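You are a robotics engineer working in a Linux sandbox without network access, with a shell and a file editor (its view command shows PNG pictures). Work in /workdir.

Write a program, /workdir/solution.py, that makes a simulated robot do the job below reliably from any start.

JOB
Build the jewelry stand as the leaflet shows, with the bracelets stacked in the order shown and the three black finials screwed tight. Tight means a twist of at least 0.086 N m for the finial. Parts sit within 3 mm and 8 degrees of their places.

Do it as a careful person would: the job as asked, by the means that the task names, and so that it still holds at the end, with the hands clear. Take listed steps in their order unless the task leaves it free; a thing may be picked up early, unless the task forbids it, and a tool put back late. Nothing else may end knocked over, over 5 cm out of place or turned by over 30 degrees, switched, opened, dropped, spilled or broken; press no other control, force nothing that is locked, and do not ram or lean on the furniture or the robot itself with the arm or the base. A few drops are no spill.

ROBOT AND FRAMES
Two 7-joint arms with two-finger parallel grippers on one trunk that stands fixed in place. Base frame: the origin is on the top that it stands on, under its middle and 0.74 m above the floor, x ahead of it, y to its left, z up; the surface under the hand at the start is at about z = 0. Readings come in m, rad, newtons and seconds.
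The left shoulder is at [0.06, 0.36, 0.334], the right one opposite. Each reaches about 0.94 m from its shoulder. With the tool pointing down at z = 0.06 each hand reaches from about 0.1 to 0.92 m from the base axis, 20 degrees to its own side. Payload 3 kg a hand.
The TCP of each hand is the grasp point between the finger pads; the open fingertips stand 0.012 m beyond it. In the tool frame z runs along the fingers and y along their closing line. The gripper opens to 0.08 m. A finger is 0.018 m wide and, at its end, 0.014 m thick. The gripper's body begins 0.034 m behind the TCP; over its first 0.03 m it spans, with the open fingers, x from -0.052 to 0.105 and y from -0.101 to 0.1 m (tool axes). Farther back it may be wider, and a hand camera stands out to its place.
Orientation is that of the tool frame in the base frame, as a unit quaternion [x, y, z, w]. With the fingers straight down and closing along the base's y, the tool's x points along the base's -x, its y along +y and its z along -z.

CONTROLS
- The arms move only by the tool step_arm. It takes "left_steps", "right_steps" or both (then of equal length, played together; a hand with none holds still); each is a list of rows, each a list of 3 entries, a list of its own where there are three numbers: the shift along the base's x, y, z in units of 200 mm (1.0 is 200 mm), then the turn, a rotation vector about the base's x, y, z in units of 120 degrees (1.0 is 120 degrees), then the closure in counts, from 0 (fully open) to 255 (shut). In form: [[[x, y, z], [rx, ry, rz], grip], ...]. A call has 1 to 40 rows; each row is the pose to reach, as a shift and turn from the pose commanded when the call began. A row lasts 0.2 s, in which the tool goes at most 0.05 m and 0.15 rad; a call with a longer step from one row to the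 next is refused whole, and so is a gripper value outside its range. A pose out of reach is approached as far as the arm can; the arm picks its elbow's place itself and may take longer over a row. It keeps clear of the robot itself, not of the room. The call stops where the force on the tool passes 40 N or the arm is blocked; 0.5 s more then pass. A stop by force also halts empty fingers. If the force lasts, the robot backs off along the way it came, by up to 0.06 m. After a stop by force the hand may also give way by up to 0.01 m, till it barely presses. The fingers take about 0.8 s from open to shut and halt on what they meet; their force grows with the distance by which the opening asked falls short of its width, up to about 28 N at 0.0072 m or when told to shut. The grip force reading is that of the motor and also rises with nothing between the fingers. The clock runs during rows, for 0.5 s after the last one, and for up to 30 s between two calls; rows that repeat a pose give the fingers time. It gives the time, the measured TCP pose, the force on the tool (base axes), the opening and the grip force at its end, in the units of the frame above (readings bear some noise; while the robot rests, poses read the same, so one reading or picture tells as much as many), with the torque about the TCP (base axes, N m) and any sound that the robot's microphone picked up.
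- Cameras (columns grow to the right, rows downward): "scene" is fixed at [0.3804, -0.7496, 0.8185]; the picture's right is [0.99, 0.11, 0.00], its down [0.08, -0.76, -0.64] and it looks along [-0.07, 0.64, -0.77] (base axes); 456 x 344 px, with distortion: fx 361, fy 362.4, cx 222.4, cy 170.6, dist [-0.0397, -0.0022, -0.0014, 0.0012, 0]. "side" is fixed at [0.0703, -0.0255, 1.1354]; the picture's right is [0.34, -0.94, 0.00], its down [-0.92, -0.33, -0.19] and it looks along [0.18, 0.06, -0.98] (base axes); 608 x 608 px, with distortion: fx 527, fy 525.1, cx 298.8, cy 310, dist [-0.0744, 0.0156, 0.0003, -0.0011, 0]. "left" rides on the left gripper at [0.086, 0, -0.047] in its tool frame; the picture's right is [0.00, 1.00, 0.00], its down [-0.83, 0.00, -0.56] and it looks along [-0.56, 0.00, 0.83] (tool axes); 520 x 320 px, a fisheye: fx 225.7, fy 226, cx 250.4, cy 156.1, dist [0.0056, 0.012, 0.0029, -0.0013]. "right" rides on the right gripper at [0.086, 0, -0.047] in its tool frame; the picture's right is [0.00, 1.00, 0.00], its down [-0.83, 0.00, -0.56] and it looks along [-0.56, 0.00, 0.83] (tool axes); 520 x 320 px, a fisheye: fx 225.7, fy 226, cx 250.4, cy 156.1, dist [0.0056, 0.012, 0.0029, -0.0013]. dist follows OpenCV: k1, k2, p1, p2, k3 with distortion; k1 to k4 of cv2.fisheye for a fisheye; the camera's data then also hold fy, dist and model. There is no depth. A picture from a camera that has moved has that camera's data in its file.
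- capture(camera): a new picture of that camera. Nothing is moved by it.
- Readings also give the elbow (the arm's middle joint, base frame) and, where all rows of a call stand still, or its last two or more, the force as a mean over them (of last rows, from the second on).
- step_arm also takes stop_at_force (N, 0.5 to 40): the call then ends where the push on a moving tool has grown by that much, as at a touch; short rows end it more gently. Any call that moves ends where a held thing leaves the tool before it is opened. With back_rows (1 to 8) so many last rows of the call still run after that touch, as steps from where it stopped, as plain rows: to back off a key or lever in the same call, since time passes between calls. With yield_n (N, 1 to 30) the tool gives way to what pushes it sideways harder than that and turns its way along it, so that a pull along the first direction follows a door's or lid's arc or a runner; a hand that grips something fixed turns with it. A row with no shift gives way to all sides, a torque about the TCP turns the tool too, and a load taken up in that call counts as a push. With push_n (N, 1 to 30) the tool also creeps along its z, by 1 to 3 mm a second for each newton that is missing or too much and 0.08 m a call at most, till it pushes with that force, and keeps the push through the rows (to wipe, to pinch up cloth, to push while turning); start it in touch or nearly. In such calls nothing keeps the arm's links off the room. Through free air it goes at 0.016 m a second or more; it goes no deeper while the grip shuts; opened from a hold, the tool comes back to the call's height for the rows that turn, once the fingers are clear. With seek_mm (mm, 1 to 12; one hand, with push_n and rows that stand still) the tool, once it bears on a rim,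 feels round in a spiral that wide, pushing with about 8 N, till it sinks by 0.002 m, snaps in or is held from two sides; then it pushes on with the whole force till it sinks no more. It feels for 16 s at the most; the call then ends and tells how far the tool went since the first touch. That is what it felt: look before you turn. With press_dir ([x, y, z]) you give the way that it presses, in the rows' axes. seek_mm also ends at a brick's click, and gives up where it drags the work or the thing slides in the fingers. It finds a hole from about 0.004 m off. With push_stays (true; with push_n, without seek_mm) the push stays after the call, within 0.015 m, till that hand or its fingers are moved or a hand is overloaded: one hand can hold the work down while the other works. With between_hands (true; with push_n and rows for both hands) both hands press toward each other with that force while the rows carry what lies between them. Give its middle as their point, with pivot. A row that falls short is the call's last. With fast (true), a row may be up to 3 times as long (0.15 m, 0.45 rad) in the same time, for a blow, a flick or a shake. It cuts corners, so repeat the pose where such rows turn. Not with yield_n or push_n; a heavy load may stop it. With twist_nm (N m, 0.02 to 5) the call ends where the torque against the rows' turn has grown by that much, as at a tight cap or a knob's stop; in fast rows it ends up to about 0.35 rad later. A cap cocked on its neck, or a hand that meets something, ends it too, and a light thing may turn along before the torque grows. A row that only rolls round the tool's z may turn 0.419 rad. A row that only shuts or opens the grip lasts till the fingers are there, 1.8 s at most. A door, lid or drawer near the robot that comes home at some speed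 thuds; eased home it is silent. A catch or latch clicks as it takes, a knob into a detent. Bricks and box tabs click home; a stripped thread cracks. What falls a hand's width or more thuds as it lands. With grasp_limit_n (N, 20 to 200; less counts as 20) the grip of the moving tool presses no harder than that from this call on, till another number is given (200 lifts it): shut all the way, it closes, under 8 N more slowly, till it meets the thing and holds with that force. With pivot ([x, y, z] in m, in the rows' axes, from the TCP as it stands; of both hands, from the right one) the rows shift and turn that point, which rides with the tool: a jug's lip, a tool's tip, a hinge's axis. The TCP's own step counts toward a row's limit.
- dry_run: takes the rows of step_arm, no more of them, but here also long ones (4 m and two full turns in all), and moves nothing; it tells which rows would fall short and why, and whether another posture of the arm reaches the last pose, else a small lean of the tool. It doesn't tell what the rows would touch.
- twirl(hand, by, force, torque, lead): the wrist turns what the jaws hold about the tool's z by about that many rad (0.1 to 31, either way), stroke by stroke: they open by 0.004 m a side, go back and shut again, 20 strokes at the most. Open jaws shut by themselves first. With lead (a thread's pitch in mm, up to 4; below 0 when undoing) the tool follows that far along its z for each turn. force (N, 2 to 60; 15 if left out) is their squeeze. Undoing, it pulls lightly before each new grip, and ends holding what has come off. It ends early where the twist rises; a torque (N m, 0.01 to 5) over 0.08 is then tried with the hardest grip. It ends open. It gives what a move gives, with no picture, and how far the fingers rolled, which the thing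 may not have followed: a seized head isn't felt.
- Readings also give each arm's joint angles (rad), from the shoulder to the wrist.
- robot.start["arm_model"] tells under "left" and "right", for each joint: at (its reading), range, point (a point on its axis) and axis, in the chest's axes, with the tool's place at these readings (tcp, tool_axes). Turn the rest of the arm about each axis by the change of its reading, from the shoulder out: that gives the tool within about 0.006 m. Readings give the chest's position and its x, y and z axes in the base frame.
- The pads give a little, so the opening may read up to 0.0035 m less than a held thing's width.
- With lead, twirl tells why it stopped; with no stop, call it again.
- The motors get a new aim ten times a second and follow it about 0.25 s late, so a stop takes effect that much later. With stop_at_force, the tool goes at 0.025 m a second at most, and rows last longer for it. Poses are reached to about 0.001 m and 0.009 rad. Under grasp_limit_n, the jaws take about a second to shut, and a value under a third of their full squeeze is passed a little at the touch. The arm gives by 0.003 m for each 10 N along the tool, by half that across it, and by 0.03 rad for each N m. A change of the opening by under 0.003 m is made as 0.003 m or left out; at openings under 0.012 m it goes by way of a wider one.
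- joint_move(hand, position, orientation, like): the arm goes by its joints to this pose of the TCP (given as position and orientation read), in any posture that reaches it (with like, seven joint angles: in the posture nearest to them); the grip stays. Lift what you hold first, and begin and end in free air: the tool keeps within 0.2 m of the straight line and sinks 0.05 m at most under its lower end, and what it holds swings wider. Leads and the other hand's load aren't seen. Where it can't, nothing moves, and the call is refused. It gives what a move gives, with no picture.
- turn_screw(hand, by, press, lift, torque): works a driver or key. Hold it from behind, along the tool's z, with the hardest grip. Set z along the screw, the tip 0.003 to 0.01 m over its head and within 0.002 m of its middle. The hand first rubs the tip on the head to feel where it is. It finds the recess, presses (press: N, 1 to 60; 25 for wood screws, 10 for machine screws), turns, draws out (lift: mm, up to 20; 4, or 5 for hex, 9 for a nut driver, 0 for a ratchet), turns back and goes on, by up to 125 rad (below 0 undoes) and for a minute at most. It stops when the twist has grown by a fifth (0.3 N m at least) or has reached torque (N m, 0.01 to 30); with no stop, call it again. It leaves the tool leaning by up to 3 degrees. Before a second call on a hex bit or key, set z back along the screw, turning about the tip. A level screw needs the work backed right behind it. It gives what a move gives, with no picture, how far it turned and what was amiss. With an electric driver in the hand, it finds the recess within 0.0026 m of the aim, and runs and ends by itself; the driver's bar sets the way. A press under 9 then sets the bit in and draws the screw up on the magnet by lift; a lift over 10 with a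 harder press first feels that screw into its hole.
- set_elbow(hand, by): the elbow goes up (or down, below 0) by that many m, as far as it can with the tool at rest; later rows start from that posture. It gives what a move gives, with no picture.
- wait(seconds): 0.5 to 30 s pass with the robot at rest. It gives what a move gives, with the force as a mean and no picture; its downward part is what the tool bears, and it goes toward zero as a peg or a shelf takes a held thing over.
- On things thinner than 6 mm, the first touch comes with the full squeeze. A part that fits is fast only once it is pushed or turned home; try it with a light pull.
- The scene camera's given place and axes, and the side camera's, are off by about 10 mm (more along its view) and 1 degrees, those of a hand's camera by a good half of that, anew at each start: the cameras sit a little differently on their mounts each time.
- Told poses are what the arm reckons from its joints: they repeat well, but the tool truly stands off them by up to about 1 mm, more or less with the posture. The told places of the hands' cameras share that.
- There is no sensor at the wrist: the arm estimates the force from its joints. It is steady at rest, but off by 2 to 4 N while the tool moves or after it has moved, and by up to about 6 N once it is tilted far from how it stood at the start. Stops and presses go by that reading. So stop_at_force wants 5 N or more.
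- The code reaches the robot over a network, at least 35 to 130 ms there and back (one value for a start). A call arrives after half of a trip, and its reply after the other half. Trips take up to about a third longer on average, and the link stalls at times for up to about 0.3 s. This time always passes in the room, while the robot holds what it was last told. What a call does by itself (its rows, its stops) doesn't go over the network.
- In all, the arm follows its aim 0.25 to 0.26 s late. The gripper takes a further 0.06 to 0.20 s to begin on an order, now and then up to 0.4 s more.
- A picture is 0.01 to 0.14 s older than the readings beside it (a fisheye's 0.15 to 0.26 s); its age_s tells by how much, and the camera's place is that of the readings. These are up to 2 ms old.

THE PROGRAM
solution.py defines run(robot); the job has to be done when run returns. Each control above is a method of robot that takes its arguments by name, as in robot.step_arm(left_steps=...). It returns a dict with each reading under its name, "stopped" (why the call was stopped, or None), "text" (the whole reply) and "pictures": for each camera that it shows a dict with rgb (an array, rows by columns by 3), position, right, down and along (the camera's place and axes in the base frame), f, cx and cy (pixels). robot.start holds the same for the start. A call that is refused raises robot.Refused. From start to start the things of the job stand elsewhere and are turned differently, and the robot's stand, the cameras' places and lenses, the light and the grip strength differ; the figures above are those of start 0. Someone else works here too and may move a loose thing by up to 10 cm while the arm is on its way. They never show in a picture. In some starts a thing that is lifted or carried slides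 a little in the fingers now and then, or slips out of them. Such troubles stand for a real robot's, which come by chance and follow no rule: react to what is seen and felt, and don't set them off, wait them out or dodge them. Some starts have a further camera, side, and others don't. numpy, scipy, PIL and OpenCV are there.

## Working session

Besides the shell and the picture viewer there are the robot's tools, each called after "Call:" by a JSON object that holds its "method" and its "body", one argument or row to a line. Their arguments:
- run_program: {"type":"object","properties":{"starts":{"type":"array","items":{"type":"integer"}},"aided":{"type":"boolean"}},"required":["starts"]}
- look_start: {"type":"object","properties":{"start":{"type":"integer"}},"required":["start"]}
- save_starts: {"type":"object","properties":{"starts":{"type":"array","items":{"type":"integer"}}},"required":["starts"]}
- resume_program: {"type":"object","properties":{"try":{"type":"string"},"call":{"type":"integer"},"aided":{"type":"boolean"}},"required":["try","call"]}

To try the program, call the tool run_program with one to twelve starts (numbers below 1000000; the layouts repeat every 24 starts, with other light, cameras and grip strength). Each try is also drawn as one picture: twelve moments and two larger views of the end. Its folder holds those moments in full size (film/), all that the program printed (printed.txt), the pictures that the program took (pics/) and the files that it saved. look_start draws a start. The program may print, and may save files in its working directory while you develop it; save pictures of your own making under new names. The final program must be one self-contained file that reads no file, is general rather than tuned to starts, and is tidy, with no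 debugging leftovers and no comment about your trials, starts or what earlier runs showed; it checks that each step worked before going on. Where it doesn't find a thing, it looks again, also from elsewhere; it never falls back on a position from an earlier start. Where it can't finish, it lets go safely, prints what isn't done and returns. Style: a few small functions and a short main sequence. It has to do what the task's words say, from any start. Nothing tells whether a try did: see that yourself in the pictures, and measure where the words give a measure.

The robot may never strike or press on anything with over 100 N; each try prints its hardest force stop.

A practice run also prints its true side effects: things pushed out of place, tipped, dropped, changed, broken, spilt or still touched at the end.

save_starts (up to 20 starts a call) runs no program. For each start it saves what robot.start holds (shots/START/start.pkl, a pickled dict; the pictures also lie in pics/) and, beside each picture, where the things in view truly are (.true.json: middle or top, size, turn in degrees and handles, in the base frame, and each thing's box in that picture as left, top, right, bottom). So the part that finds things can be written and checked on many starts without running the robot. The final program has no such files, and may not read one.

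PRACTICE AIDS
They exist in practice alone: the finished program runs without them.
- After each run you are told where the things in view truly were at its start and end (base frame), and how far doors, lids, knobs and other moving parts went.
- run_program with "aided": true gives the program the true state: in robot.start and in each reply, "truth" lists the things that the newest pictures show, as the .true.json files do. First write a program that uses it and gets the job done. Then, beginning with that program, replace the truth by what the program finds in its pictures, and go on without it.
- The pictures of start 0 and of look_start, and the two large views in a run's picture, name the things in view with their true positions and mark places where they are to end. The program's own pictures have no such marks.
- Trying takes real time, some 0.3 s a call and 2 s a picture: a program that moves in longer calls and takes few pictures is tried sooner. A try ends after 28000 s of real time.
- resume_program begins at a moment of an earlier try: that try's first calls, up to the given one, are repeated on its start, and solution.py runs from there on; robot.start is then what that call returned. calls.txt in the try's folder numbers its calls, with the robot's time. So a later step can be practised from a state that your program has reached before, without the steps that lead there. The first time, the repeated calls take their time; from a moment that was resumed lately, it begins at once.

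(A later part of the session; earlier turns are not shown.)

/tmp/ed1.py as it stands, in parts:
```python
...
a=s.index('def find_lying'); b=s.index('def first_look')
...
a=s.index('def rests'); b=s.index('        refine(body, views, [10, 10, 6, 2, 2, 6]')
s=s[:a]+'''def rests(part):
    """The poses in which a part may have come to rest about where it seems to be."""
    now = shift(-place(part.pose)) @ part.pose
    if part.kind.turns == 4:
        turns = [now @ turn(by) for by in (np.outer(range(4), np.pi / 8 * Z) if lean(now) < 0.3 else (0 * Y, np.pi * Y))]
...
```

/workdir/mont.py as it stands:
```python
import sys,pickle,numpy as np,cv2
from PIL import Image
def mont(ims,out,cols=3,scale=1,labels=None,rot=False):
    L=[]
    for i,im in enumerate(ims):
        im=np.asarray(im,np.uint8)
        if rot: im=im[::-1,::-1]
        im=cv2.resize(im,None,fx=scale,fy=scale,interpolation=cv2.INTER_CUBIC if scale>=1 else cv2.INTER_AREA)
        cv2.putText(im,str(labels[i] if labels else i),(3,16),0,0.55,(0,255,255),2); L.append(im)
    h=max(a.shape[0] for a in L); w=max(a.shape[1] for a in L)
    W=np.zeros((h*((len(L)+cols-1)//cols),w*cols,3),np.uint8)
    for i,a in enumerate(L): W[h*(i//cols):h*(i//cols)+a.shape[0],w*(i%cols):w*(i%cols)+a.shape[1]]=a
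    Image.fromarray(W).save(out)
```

View /workdir/runs/049_start127/film.png

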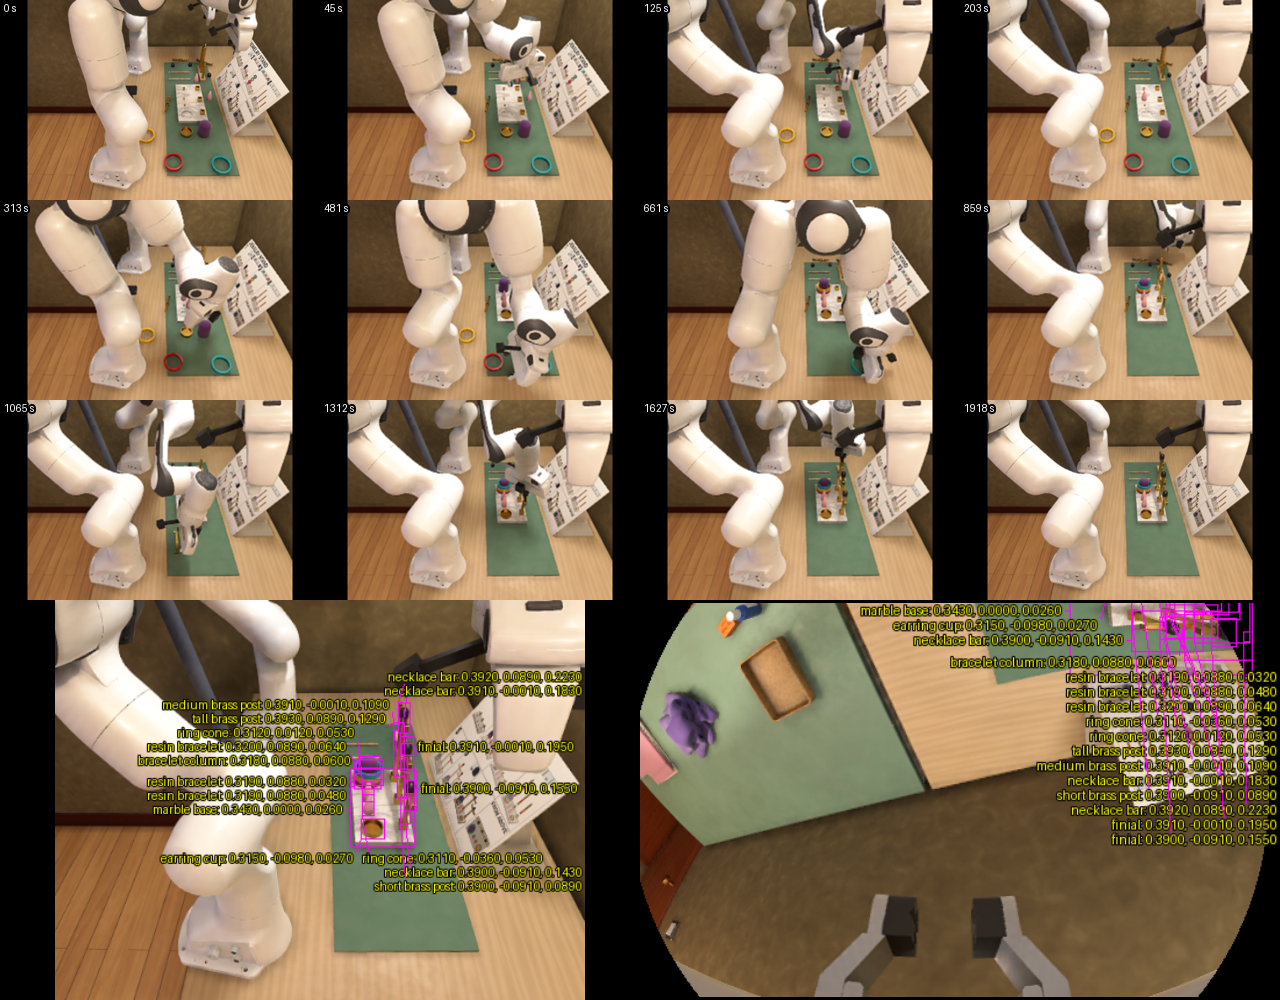

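```bash
cd /workdir && sed -n 1,200p runs/049_start127/calls.txt | awk '{printf "%s:%s:%s ", $1,$2,substr($4,1,4)}' | cut -c1-3500; echo; ls runs/049_start127/pics | grep png | head -60 | tr '\n' ' '; cat src/50_room.py | sed -n 95,199p
```

```text
1:1.0:step 2:2.5:step 3:3.3:step 4:5.0:step 5:6.1:wait 6:6.2:capt 7:7.2:wait 8:7.3:capt 9:11.0:join 10:12.9:join 11:14.0:wait 12:14.0:capt 13:16.4:join 14:17.5:wait 15:17.6:capt 16:20.6:join 17:21.6:wait 18:21.7:capt 19:24.2:join 20:25.2:wait 21:25.3:capt 22:27.4:join 23:28.5:wait 24:28.5:capt 25:32.7:join 26:35.2:join 27:36.3:wait 28:36.4:capt 29:38.2:join 30:39.2:wait 31:39.3:capt 32:41.6:join 33:42.6:wait 34:42.7:capt 35:45.2:join 36:46.4:wait 37:46.5:capt 38:48.6:join 39:49.7:wait 40:49.8:capt 41:54.7:join 42:55.8:wait 43:55.8:capt 44:57.9:join 45:58.9:wait 46:59.0:capt 47:60.4:join 48:62.7:join 49:63.8:wait 50:63.8:capt 51:65.8:join 52:66.8:wait 53:66.9:capt 54:68.4:join 55:69.5:wait 56:69.6:capt 57:71.3:join 58:72.4:wait 59:72.5:capt 60:104.7:join 61:105.7:wait 62:105.8:capt 63:107.0:step 64:108.0:wait 65:108.1:capt 66:112.5:step 67:114.4:join 68:115.4:wait 69:115.5:capt 70:118.9:step 71:120.1:step 72:122.8:step 73:123.9:wait 74:124.0:capt 75:125.4:join 76:126.9:join 77:128.1:step 78:129.2:wait 79:129.2:capt 80:130.6:step 81:131.7:wait 82:131.8:capt 83:133.7:step 84:134.7:step 85:138.3:step 86:139.3:step 87:140.8:step 88:141.9:wait 89:142.0:capt 90:144.1:join 91:146.7:join 92:148.8:join 93:152.0:join 94:153.1:wait 95:153.2:capt 96:154.3:step 97:155.4:wait 98:155.5:capt 99:159.9:step 100:162.6:join 101:163.7:wait 102:163.7:capt 103:167.1:step 104:168.3:step 105:171.1:step 106:172.2:wait 107:172.2:capt 108:176.1:join 109:177.9:join 110:179.4:join 111:180.8:join 112:182.1:join 113:183.3:join 114:184.4:join 115:185.5:join 116:186.8:join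 117:187.8:join 118:188.8:join 119:190.0:join 120:190.8:step 121:191.6:step 122:195.5:join 123:196.6:wait 124:196.7:capt 125:199.5:join 126:200.5:wait 127:200.6:capt 128:202.7:join 129:204.9:join 130:206.1:step 131:207.1:wait 132:207.2:capt 133:209.2:join 134:210.2:wait 135:210.3:capt 136:211.8:join 137:212.9:wait 138:212.9:capt 139:214.7:join 140:215.8:wait 141:215.8:capt 142:220.1:join 143:222.1:join 144:223.4:step 145:224.9:step 146:226.2:step 147:228.2:step 148:229.4:step 149:230.8:step 150:232.2:step 151:233.5:step 152:234.7:step 153:235.8:wait 154:235.8:capt 155:237.2:step 156:238.3:wait 157:238.3:capt 158:240.4:step 159:241.5:step 160:242.5:step 161:243.7:step 162:245.1:step 163:246.2:join 164:247.4:step 165:248.5:wait 166:248.6:capt 167:249.5:step 168:250.5:wait 169:250.6:capt 170:252.5:step 171:254.8:step 172:255.5:step 173:256.6:wait 174:256.6:capt 175:258.4:join 176:260.9:join 177:262.7:join 178:263.9:step 179:265.0:wait 180:265.0:capt 181:266.2:step 182:267.3:wait 183:267.3:capt 184:269.3:join 185:270.3:wait 186:270.4:capt 187:271.6:step 188:272.6:wait 189:272.7:capt 190:273.8:step 191:274.6:step 192:276.2:join 193:277.3:wait 194:277.3:capt 195:279.9:join 196:280.9:wait 197:281.0:capt 198:283.2:join 199:285.8:join 200:286.9:wait 

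000_left.png 000_right.png 000_scene.png 000_side.png 007_left.png 009_right.png 014_left.png 018_left.png 022_left.png 025_left.png 029_left.png 034_right.png 038_right.png 041_right.png 045_right.png 048_right.png 052_right.png 055_right.png 060_left.png 064_left.png 067_left.png 071_left.png 075_left.png 078_left.png 083_left.png 089_left.png 095_left.png 098_left.png 1026_left.png 1029_left.png 1032_left.png 1035_left.png 1039_left.png 1044_left.png 1049_left.png 1052_left.png 107_left.png 1130_left.png 1133_left.png 1136_left.png 1139_left.png 1142_left.png 1145_left.png 1148_left.png 114_right.png 1151_left.png 1154_left.png 1157_left.png 1161_left.png 1164_left.png 117_right.png 122_right.png 128_right.png 159_right.png 162_right.png 168_left.png 171_left.png 174_left.png 178_left.png 193_right.png                 return False
            share += max(0.8 * gap, 4 * MM) / (length + 1e-6)
        return True

    def stops(self, posture):
        """Postures to pass through that hold the tool higher than this one does."""
        linkage = self.arm.linkage
        tool = linkage.frames(posture)[2][0]
        out = unit((place(tool) - linkage.shoulder) * [1, 1, 0])
        raised = [linkage.followed(posture, shift(up * Z + by * out) @ tool)[-1]
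                  for up, by in product((0.06, 0.15, 0.27), (0, 0.07, 0.15, -0.12))]
        high = [np.array([side, back, 0, bend, 0, np.pi - bend - back, posture[6]])
                for side, (back, bend) in product((0, 0.6), ((-0.5, 2.3), (-0.3, 1.8)))]
        return [q for q in raised + high if linkage.slack(q) > 0.03 and self.gap(q) > 15 * MM]

    def bridges(self, start, goal):
        """Postures to pass through that hold the tool over the line from one posture to another, or short of it."""
        linkage = self.arm.linkage
        first, last = linkage.frames(np.array([start, goal]))[2]
        stops = [linkage.followed(start + share * (goal - start),
                                  shift(-short, 0, up) @ nudged(first, share * step_between(first, last)))[-1]
                 for share, up, short in product((0.25, 0.5, 0.75), (0.03, 0.11, 0.22), (0, 0.11))]
        return [q for q in stops if linkage.slack(q) > 0.03 and twist(q) < 1.2 and self.gap(q) > 15 * MM]

    def way_out(self, posture, margin):
        """Postures that lead by small steps from a tight spot up into free air, untwisting the arm."""
        linkage, stops = self.arm.linkage, [posture]
        for step in CHANCE.normal([0, 0, 0.03, 0, 0, 0], [0.03, 0.03, 0.02, 0.12, 0.12, 0.2], (400, 6)):
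            tool = linkage.frames(stops[-1])[2][0]
            untwisted = stops[-1] * (1 - 0.3 * CHANCE.random() * np.isin(range(7), (2, 4)))
            onward = linkage.followed(untwisted, nudged(tool, step), 2)[-1]
            if (tool[2, 3] < 0.42 and linkage.slack(onward) > 0.04 and twist(onward) < max(1.2, twist(stops[-1]))
                    and self.gap(onward) > margin / 0.7 and self.passable(stops[-1], onward, margin)):
                stops.append(onward)
        return stops[1:]

    def chain(self, stops, margin):
        """The shortest clear chain of these postures from the second to the first. A load stays low over the mat."""
        spots = carried(inv(self.bench.mat.pose), place(self.arm.linkage.frames(stops)[2]))
        risks = bool(self.arm.load) * 15 * (spots[:, 2] + 2 * (abs(spots[:, 0] + 0.04) - 0.1).clip(0))
        lengths = 0.3 + norm(stops[:, None] - stops) + norm(spots[:, None] - spots) * (risks[:, None] + risks)
        clear = set()
        while True:
            onward, chain = dijkstra(lengths, indices=0, return_predecessors=True)[1], [1]
            if onward[1] < 0:
                return None
            while chain[-1]:
                a, b = chain[-1], onward[chain[-1]]
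                if (a, b) not in clear and not self.passable(stops[a], stops[b], margin):
                    lengths[a, b] = lengths[b, a] = np.inf
                    break
                clear.add((a, b))
                chain.append(b)
            else:
                return stops[chain[1:]]

    def route(self, goal):
        start = self.arm.joints
        stops, margin = [goal, start], max(0, 0.7 * min(self.gap(start), self.gap(goal)) - MM)
        for tries in range(7):
            chain = self.chain(np.array(stops), margin)
            if chain is not None:
                return chain
            if tries:
                margin -= 0.3 * max(0, margin - 7 * MM)
                stops += [q for q in CHANCE.choice(stops, (60, 2)).mean(1) if self.gap(q) > 15 * MM]
                stops += self.way_out(start, margin) + self.way_out(goal, margin)
            else:
                stops += self.stops(start) + self.stops(goal) + (self.bridges(start, goal) if self.arm.load else [])
        raise Trouble(f"the {self.arm.name} arm has no clear way")

    def go(self, posture):
        """Turn the joints evenly to a posture, or else lead the tool the same way. Tells whether either can be done."""
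        arm, linkage, led = self.arm, self.arm.linkage, self.arm.joints[None]
        way = linkage.frames(np.linspace(arm.joints, posture, int(5 * abs(posture - arm.joints).max()) + 2))[2][1:]
        try:
            arm.swing(posture)
        except Refusal:
            for tool in way:
                led = np.r_[led, linkage.followed(led[-1], tool, 2)[-1:]]
            print("  !! refused", arm.name, arm.joints, posture, led[-1])  # DEV
            gaps, astray = self.link_gaps(led), abs(led[-1] - posture)[3:].max() > 0.6
            if astray or linkage.slack(led[1:]).min() < 0 or gaps.min() < min(0, gaps[0]):
                return False
            for tool in way:
                if arm.slide(tool)["stopped"] or not arm.is_at(tool):
                    break
        finally:
            arm.hover = arm.tool
        if not arm.is_at(way[-1]):
            print("  !! short", step_between(arm.tool, way[-1]) / UNITS)  # DEV
            raise Trouble(f"the {arm.name} arm stopped on its way")
        return True

    def travel(self, goal):
        while goal is not None and len(self.refused) < 12:
            for posture in self.route(goal):
                if not self.go(posture):
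                    self.refused.append(np.r_[self.arm.joints, posture])
                    break
            else:
                return
        raise Trouble(f"the {self.arm.name} arm cannot get there")
```

```bash
cd /workdir && python3 - <<'E'
import glob,cv2,os
from mont import mont
fs=sorted(glob.glob('runs/049_start127/pics/*.png'),key=lambda f:int(os.path.basename(f).split('_')[0]))
fs=[f for f in fs if 112<int(os.path.basename(f).split('_')[0])<300]
print([os.path.basename(f)[:-4] for f in fs])
mont([cv2.imread(f)[::-1,::-1,::-1].copy() for f in fs[:24]],'v/a.png',4,labels=[os.path.basename(f)[:-4] for f in fs[:24]])
E
```

```text
['114_right', '117_right', '122_right', '128_right', '159_right', '162_right', '168_left', '171_left', '174_left', '178_left', '193_right', '197_right', '206_right', '209_right', '215_right', '221_right', '225_right', '228_right', '231_right', '236_right', '240_right', '244_left', '247_left', '250_left', '254_left', '258_right', '261_right', '265_right', '268_right', '273_right', '278_right', '284_right', '287_right', '294_right']
```

View /workdir/v/a.png

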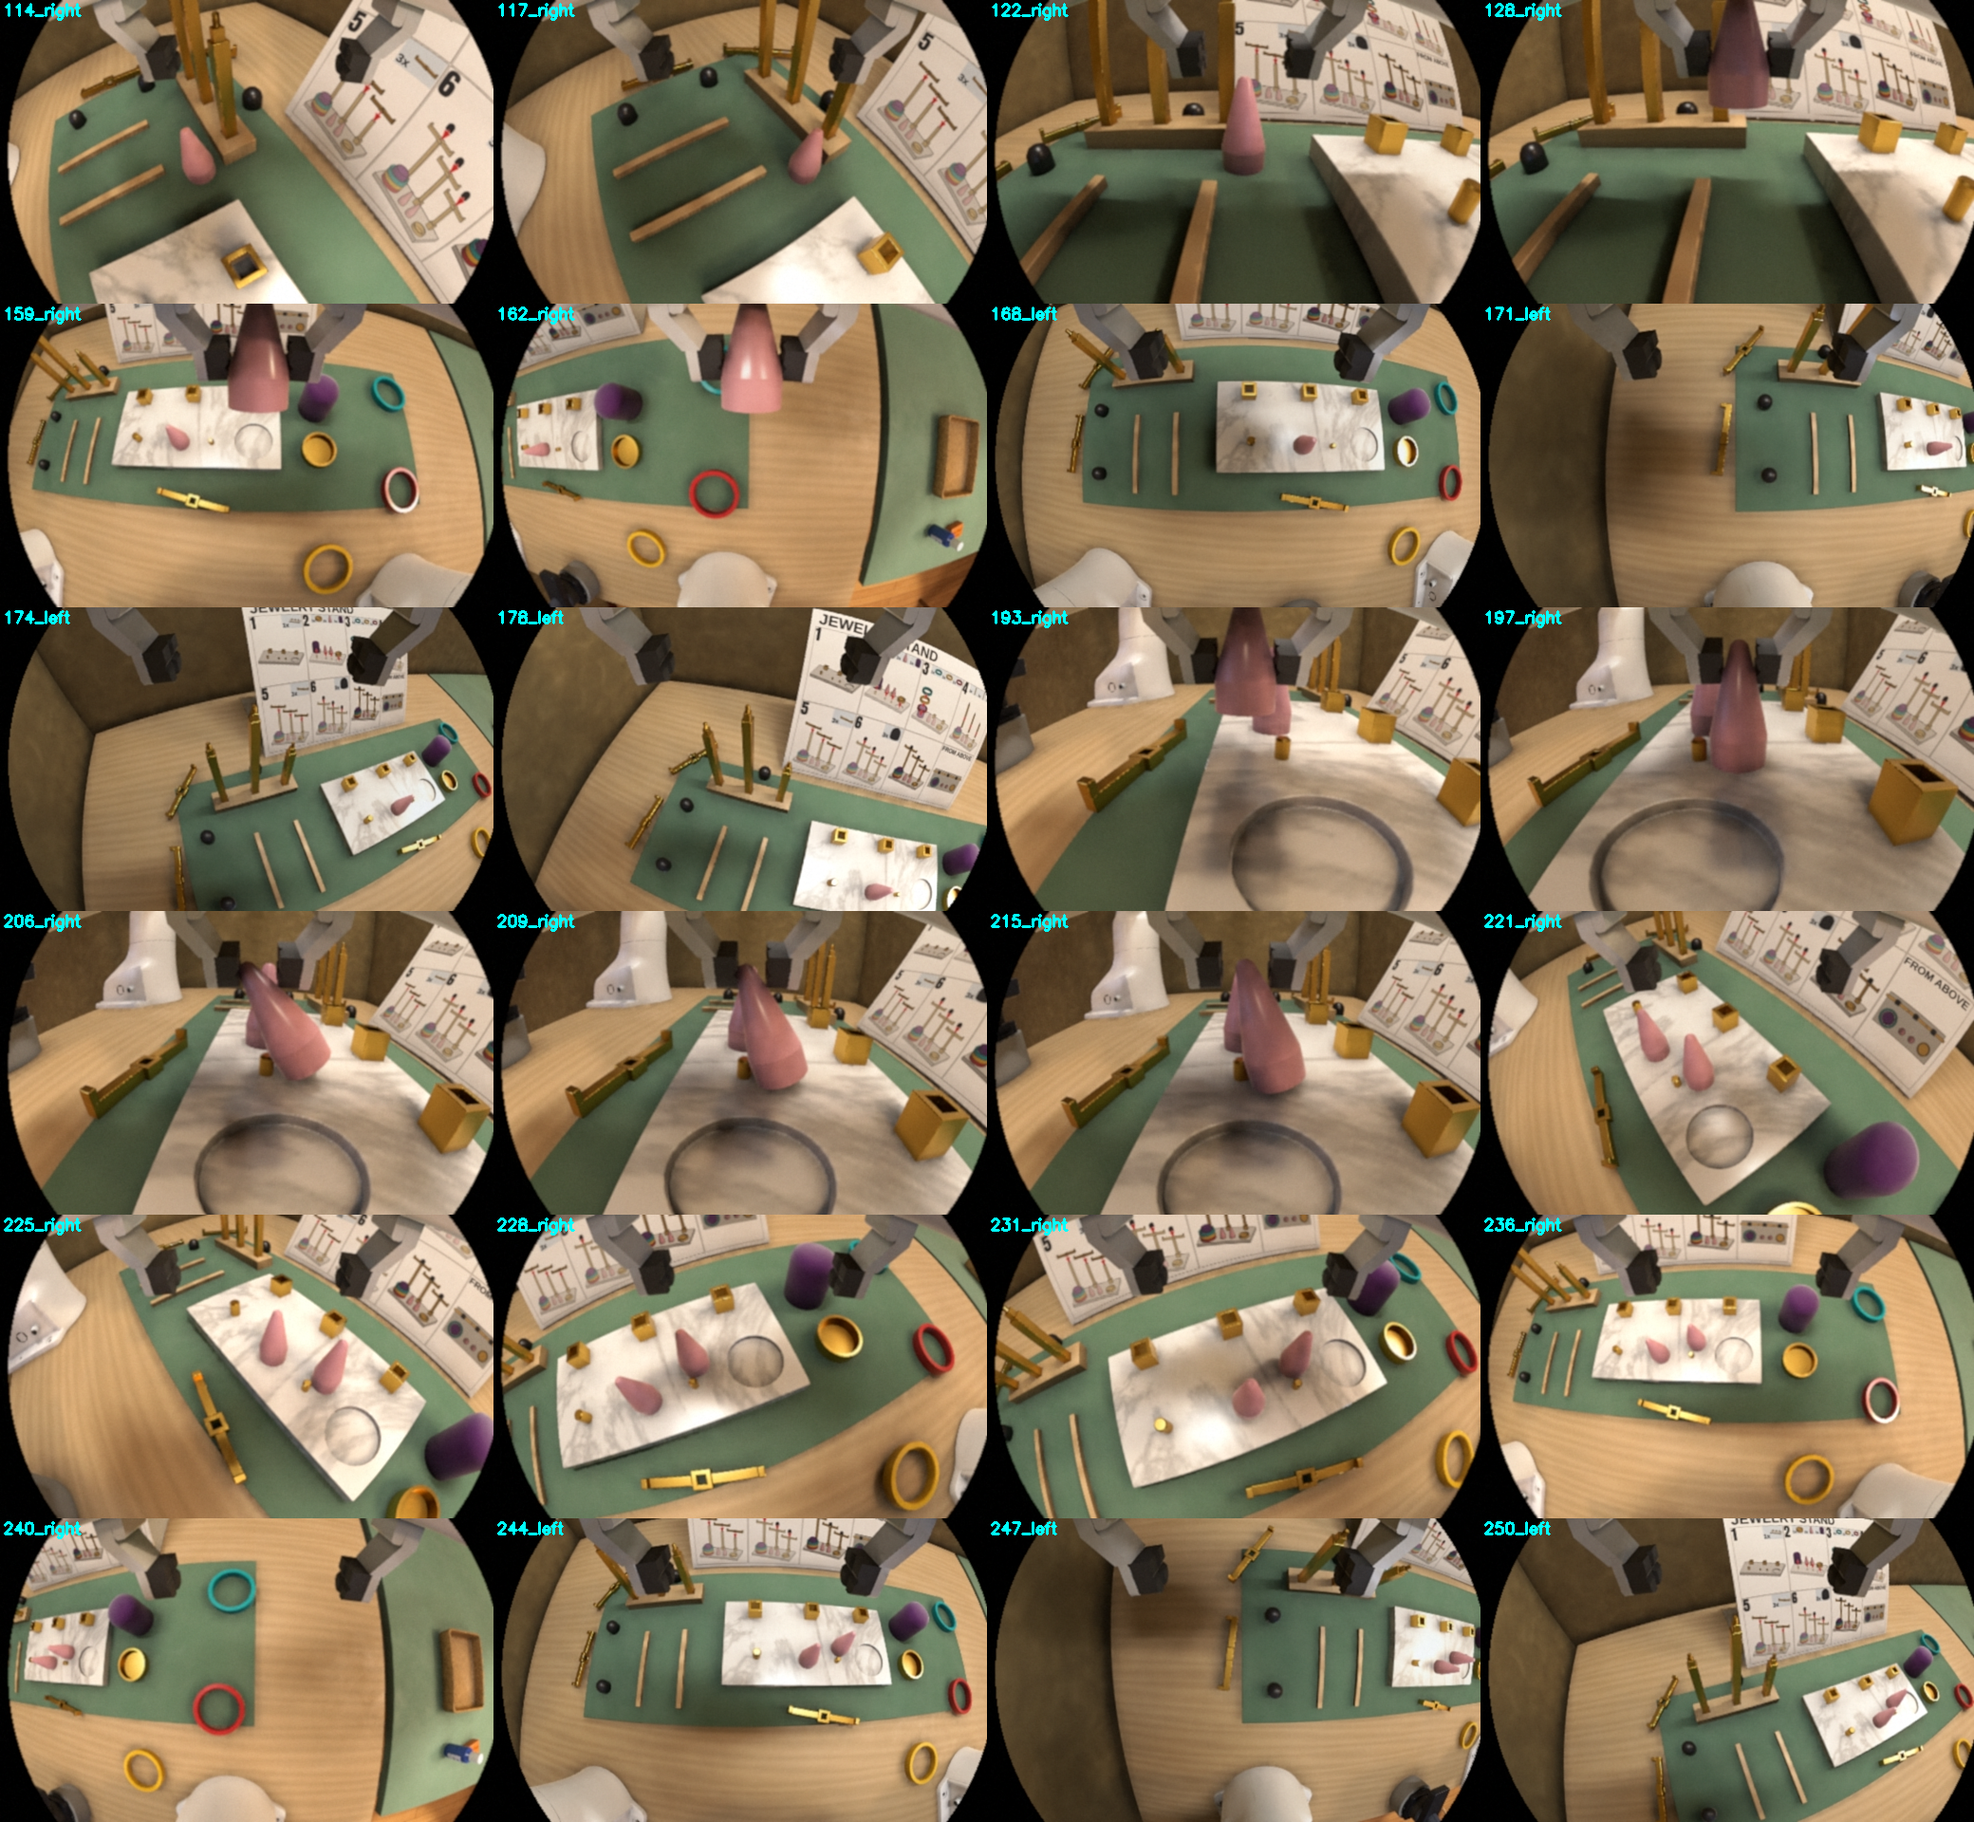

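```bash
cd /workdir && cat > pm.py <<'E'
import glob,cv2,os,sys
from mont import mont
run,a,b,step=sys.argv[1],int(sys.argv[2]),int(sys.argv[3]),int(sys.argv[4])
num=lambda f:int(os.path.basename(f).split('_')[0])
fs=sorted(glob.glob(f'runs/{run}/pics/*.png'),key=num)
fs=[f for f in fs if a<=num(f)<=b][::step][:30]
print(len(fs),num(fs[-1]))
mont([cv2.resize(cv2.imread(f)[::-1,::-1,::-1],None,fx=.7,fy=.7,interpolation=cv2.INTER_AREA) for f in fs],'v/a.png',5,labels=[os.path.basename(f)[:-4] for f in fs])
E
python3 pm.py 049_start125 520 900 3
```

```text
24 890
```

View /workdir/v/a.png

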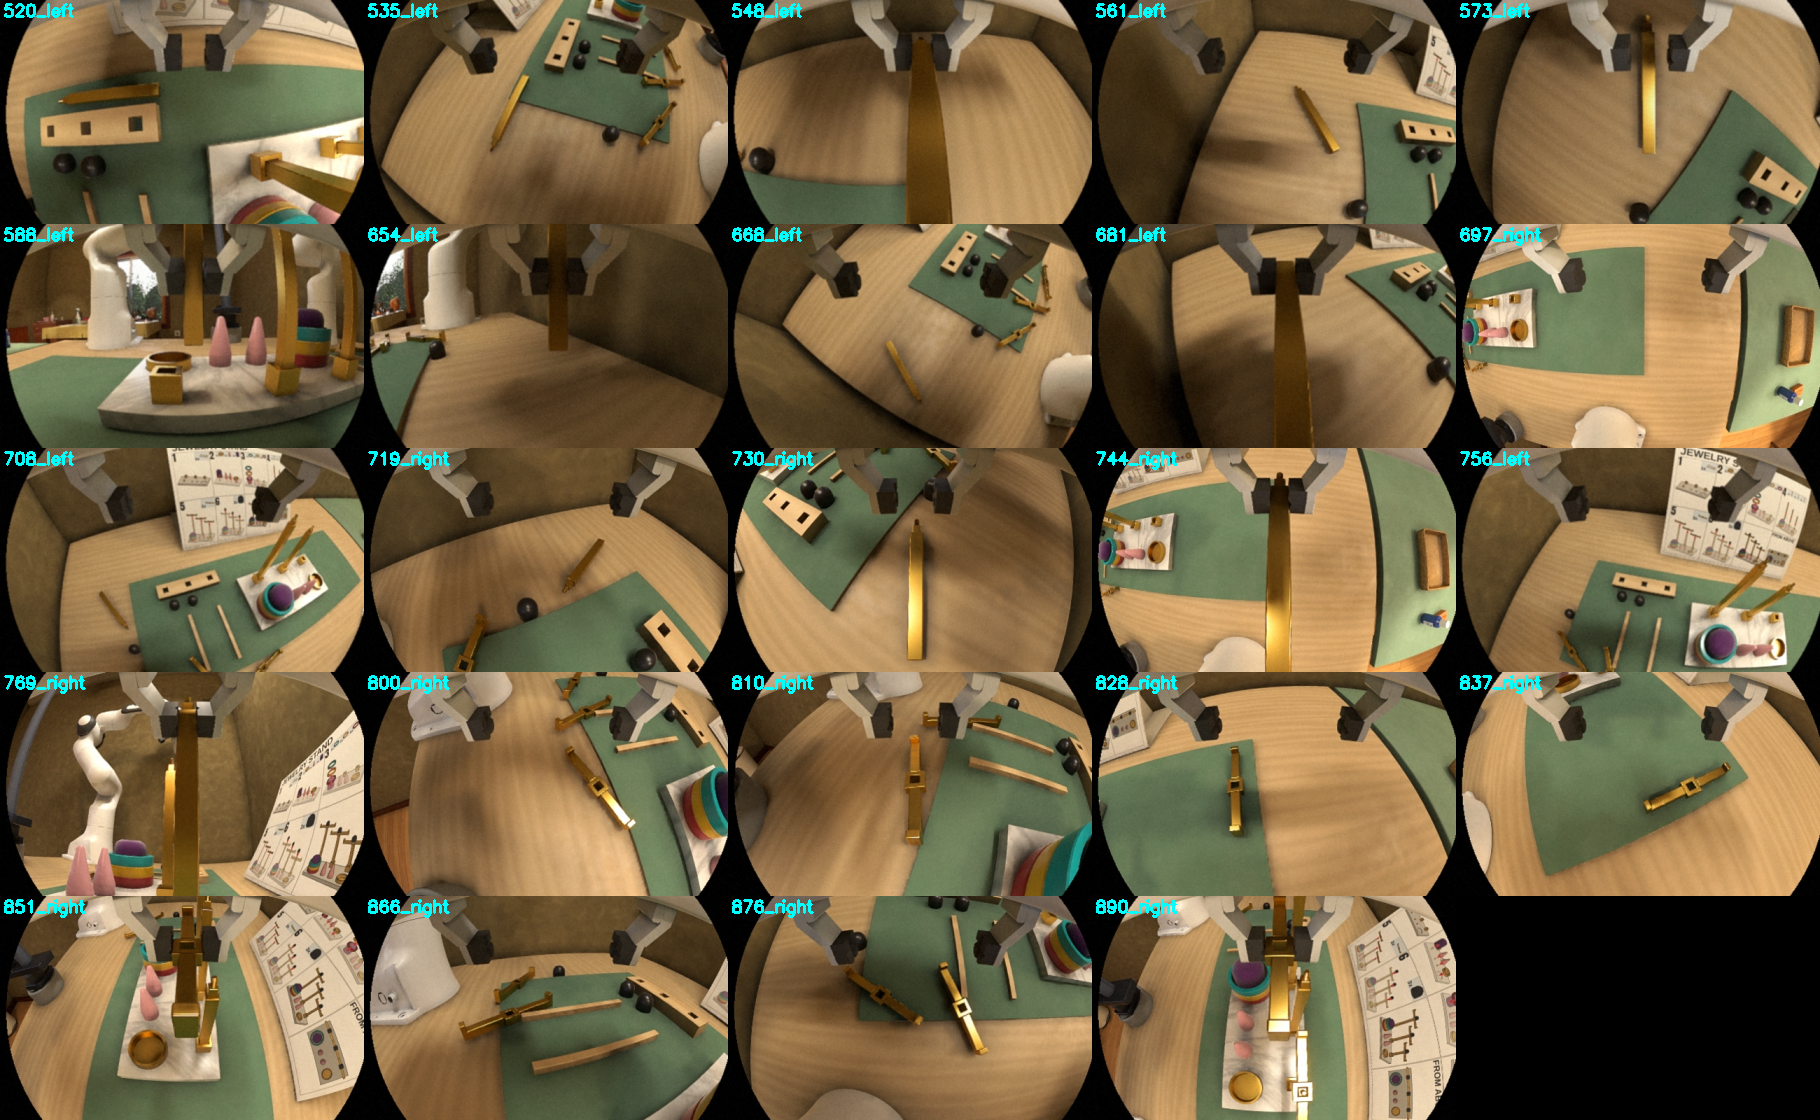

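```bash
cd /workdir && cat > ends.py <<'E'
import glob,cv2,os,sys
from mont import mont
num=lambda f:int(os.path.basename(f).split('_')[0])
ims=[];ls=[]
for r in sorted(glob.glob(f'runs/{sys.argv[1]}_*')):
    f=sorted(glob.glob(r+'/film/*.png'))[-1]; im=cv2.imread(f)[...,::-1]
    h,w=im.shape[:2]
    ims.append(cv2.resize(im[int(.12*h):int(.72*h),int(.36*w):int(.8*w)],(440,450),interpolation=cv2.INTER_CUBIC)); ls.append(r[-3:])
print(h,w)
mont(ims,'v/a.png',4,labels=ls)
E
python3 ends.py 049
```

```text
400 640
```

View /workdir/v/a.png

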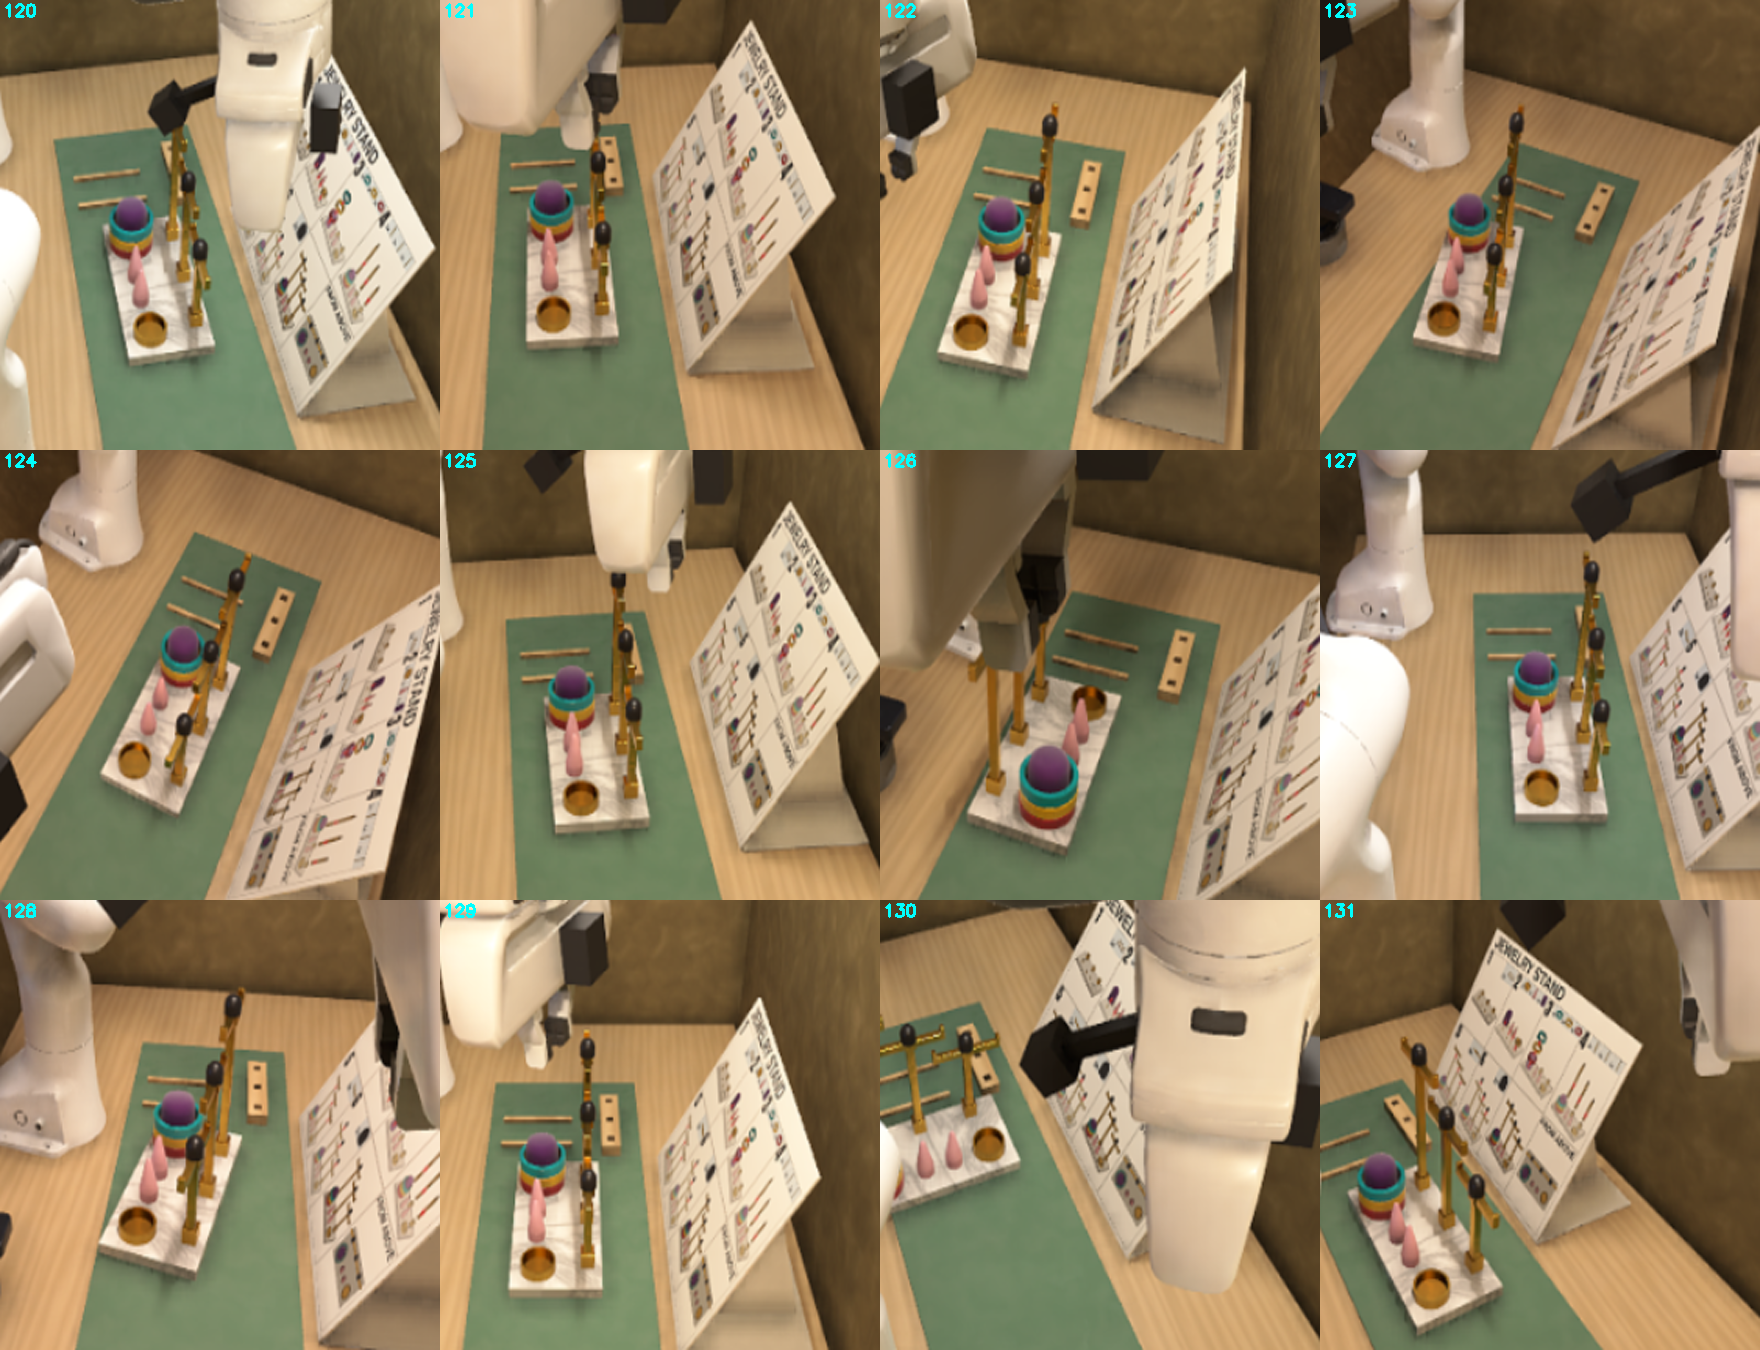

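```bash
cd /workdir && python3 - <<'E'
import glob,cv2,os
from mont import mont
num=lambda f:int(os.path.basename(f).split('_')[0])
fs=[]
for r in ('121','126'):
    fs+=sorted(glob.glob(f'runs/049_start{r}/pics/*.png'),key=num)[-9::3]
mont([cv2.imread(f)[::-1,::-1,::-1].copy() for f in fs],'v/a.png',3,labels=[f[14:17]+' '+os.path.basename(f)[:-4] for f in fs])
E
```

```text
(no output)
```

View /workdir/v/a.png

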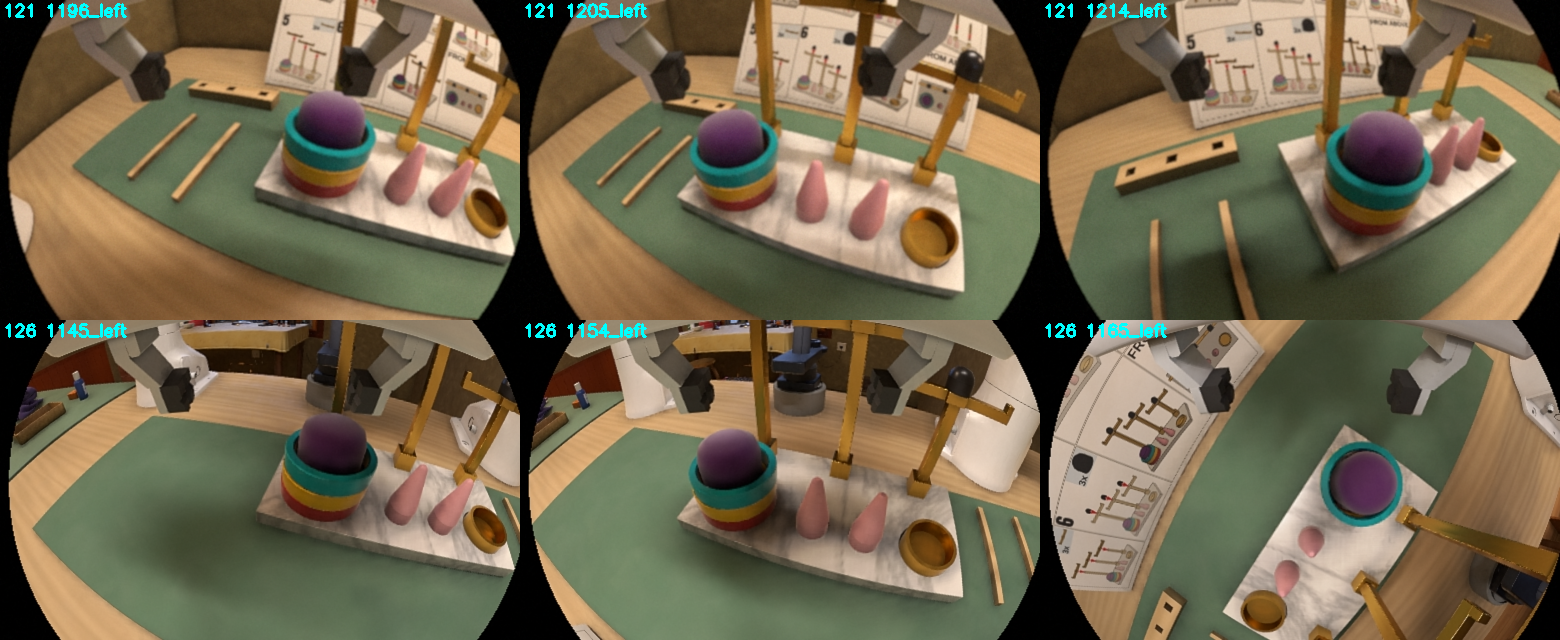

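```bash
cd /workdir && python3 - <<'E'
import glob,cv2,os
from mont import mont
num=lambda f:int(os.path.basename(f).split('_')[0])
ims=[];ls=[]
for r in ('121','126'):
    for f in sorted(glob.glob(f'runs/049_start{r}/film/*.png'))[-2:]:
        ims.append(cv2.resize(cv2.imread(f)[:260,160:480,::-1],(640,520),interpolation=cv2.INTER_CUBIC)); ls.append(r+' '+os.path.basename(f))
    fs=sorted(glob.glob(f'runs/049_start{r}/pics/*.png'),key=num)
    print(r,[num(f) for f in fs[-24:]])
mont(ims,'v/a.png',2,labels=ls)
E
```

```text
121 [1080, 1084, 1089, 1109, 1116, 1119, 1122, 1125, 1129, 1134, 1139, 1142, 1187, 1190, 1193, 1196, 1199, 1202, 1205, 1208, 1211, 1214, 1218, 1221]
126 [921, 926, 933, 937, 1024, 1027, 1031, 1034, 1038, 1043, 1047, 1050, 1136, 1139, 1142, 1145, 1148, 1151, 1154, 1157, 1162, 1165, 1168, 1171]
```

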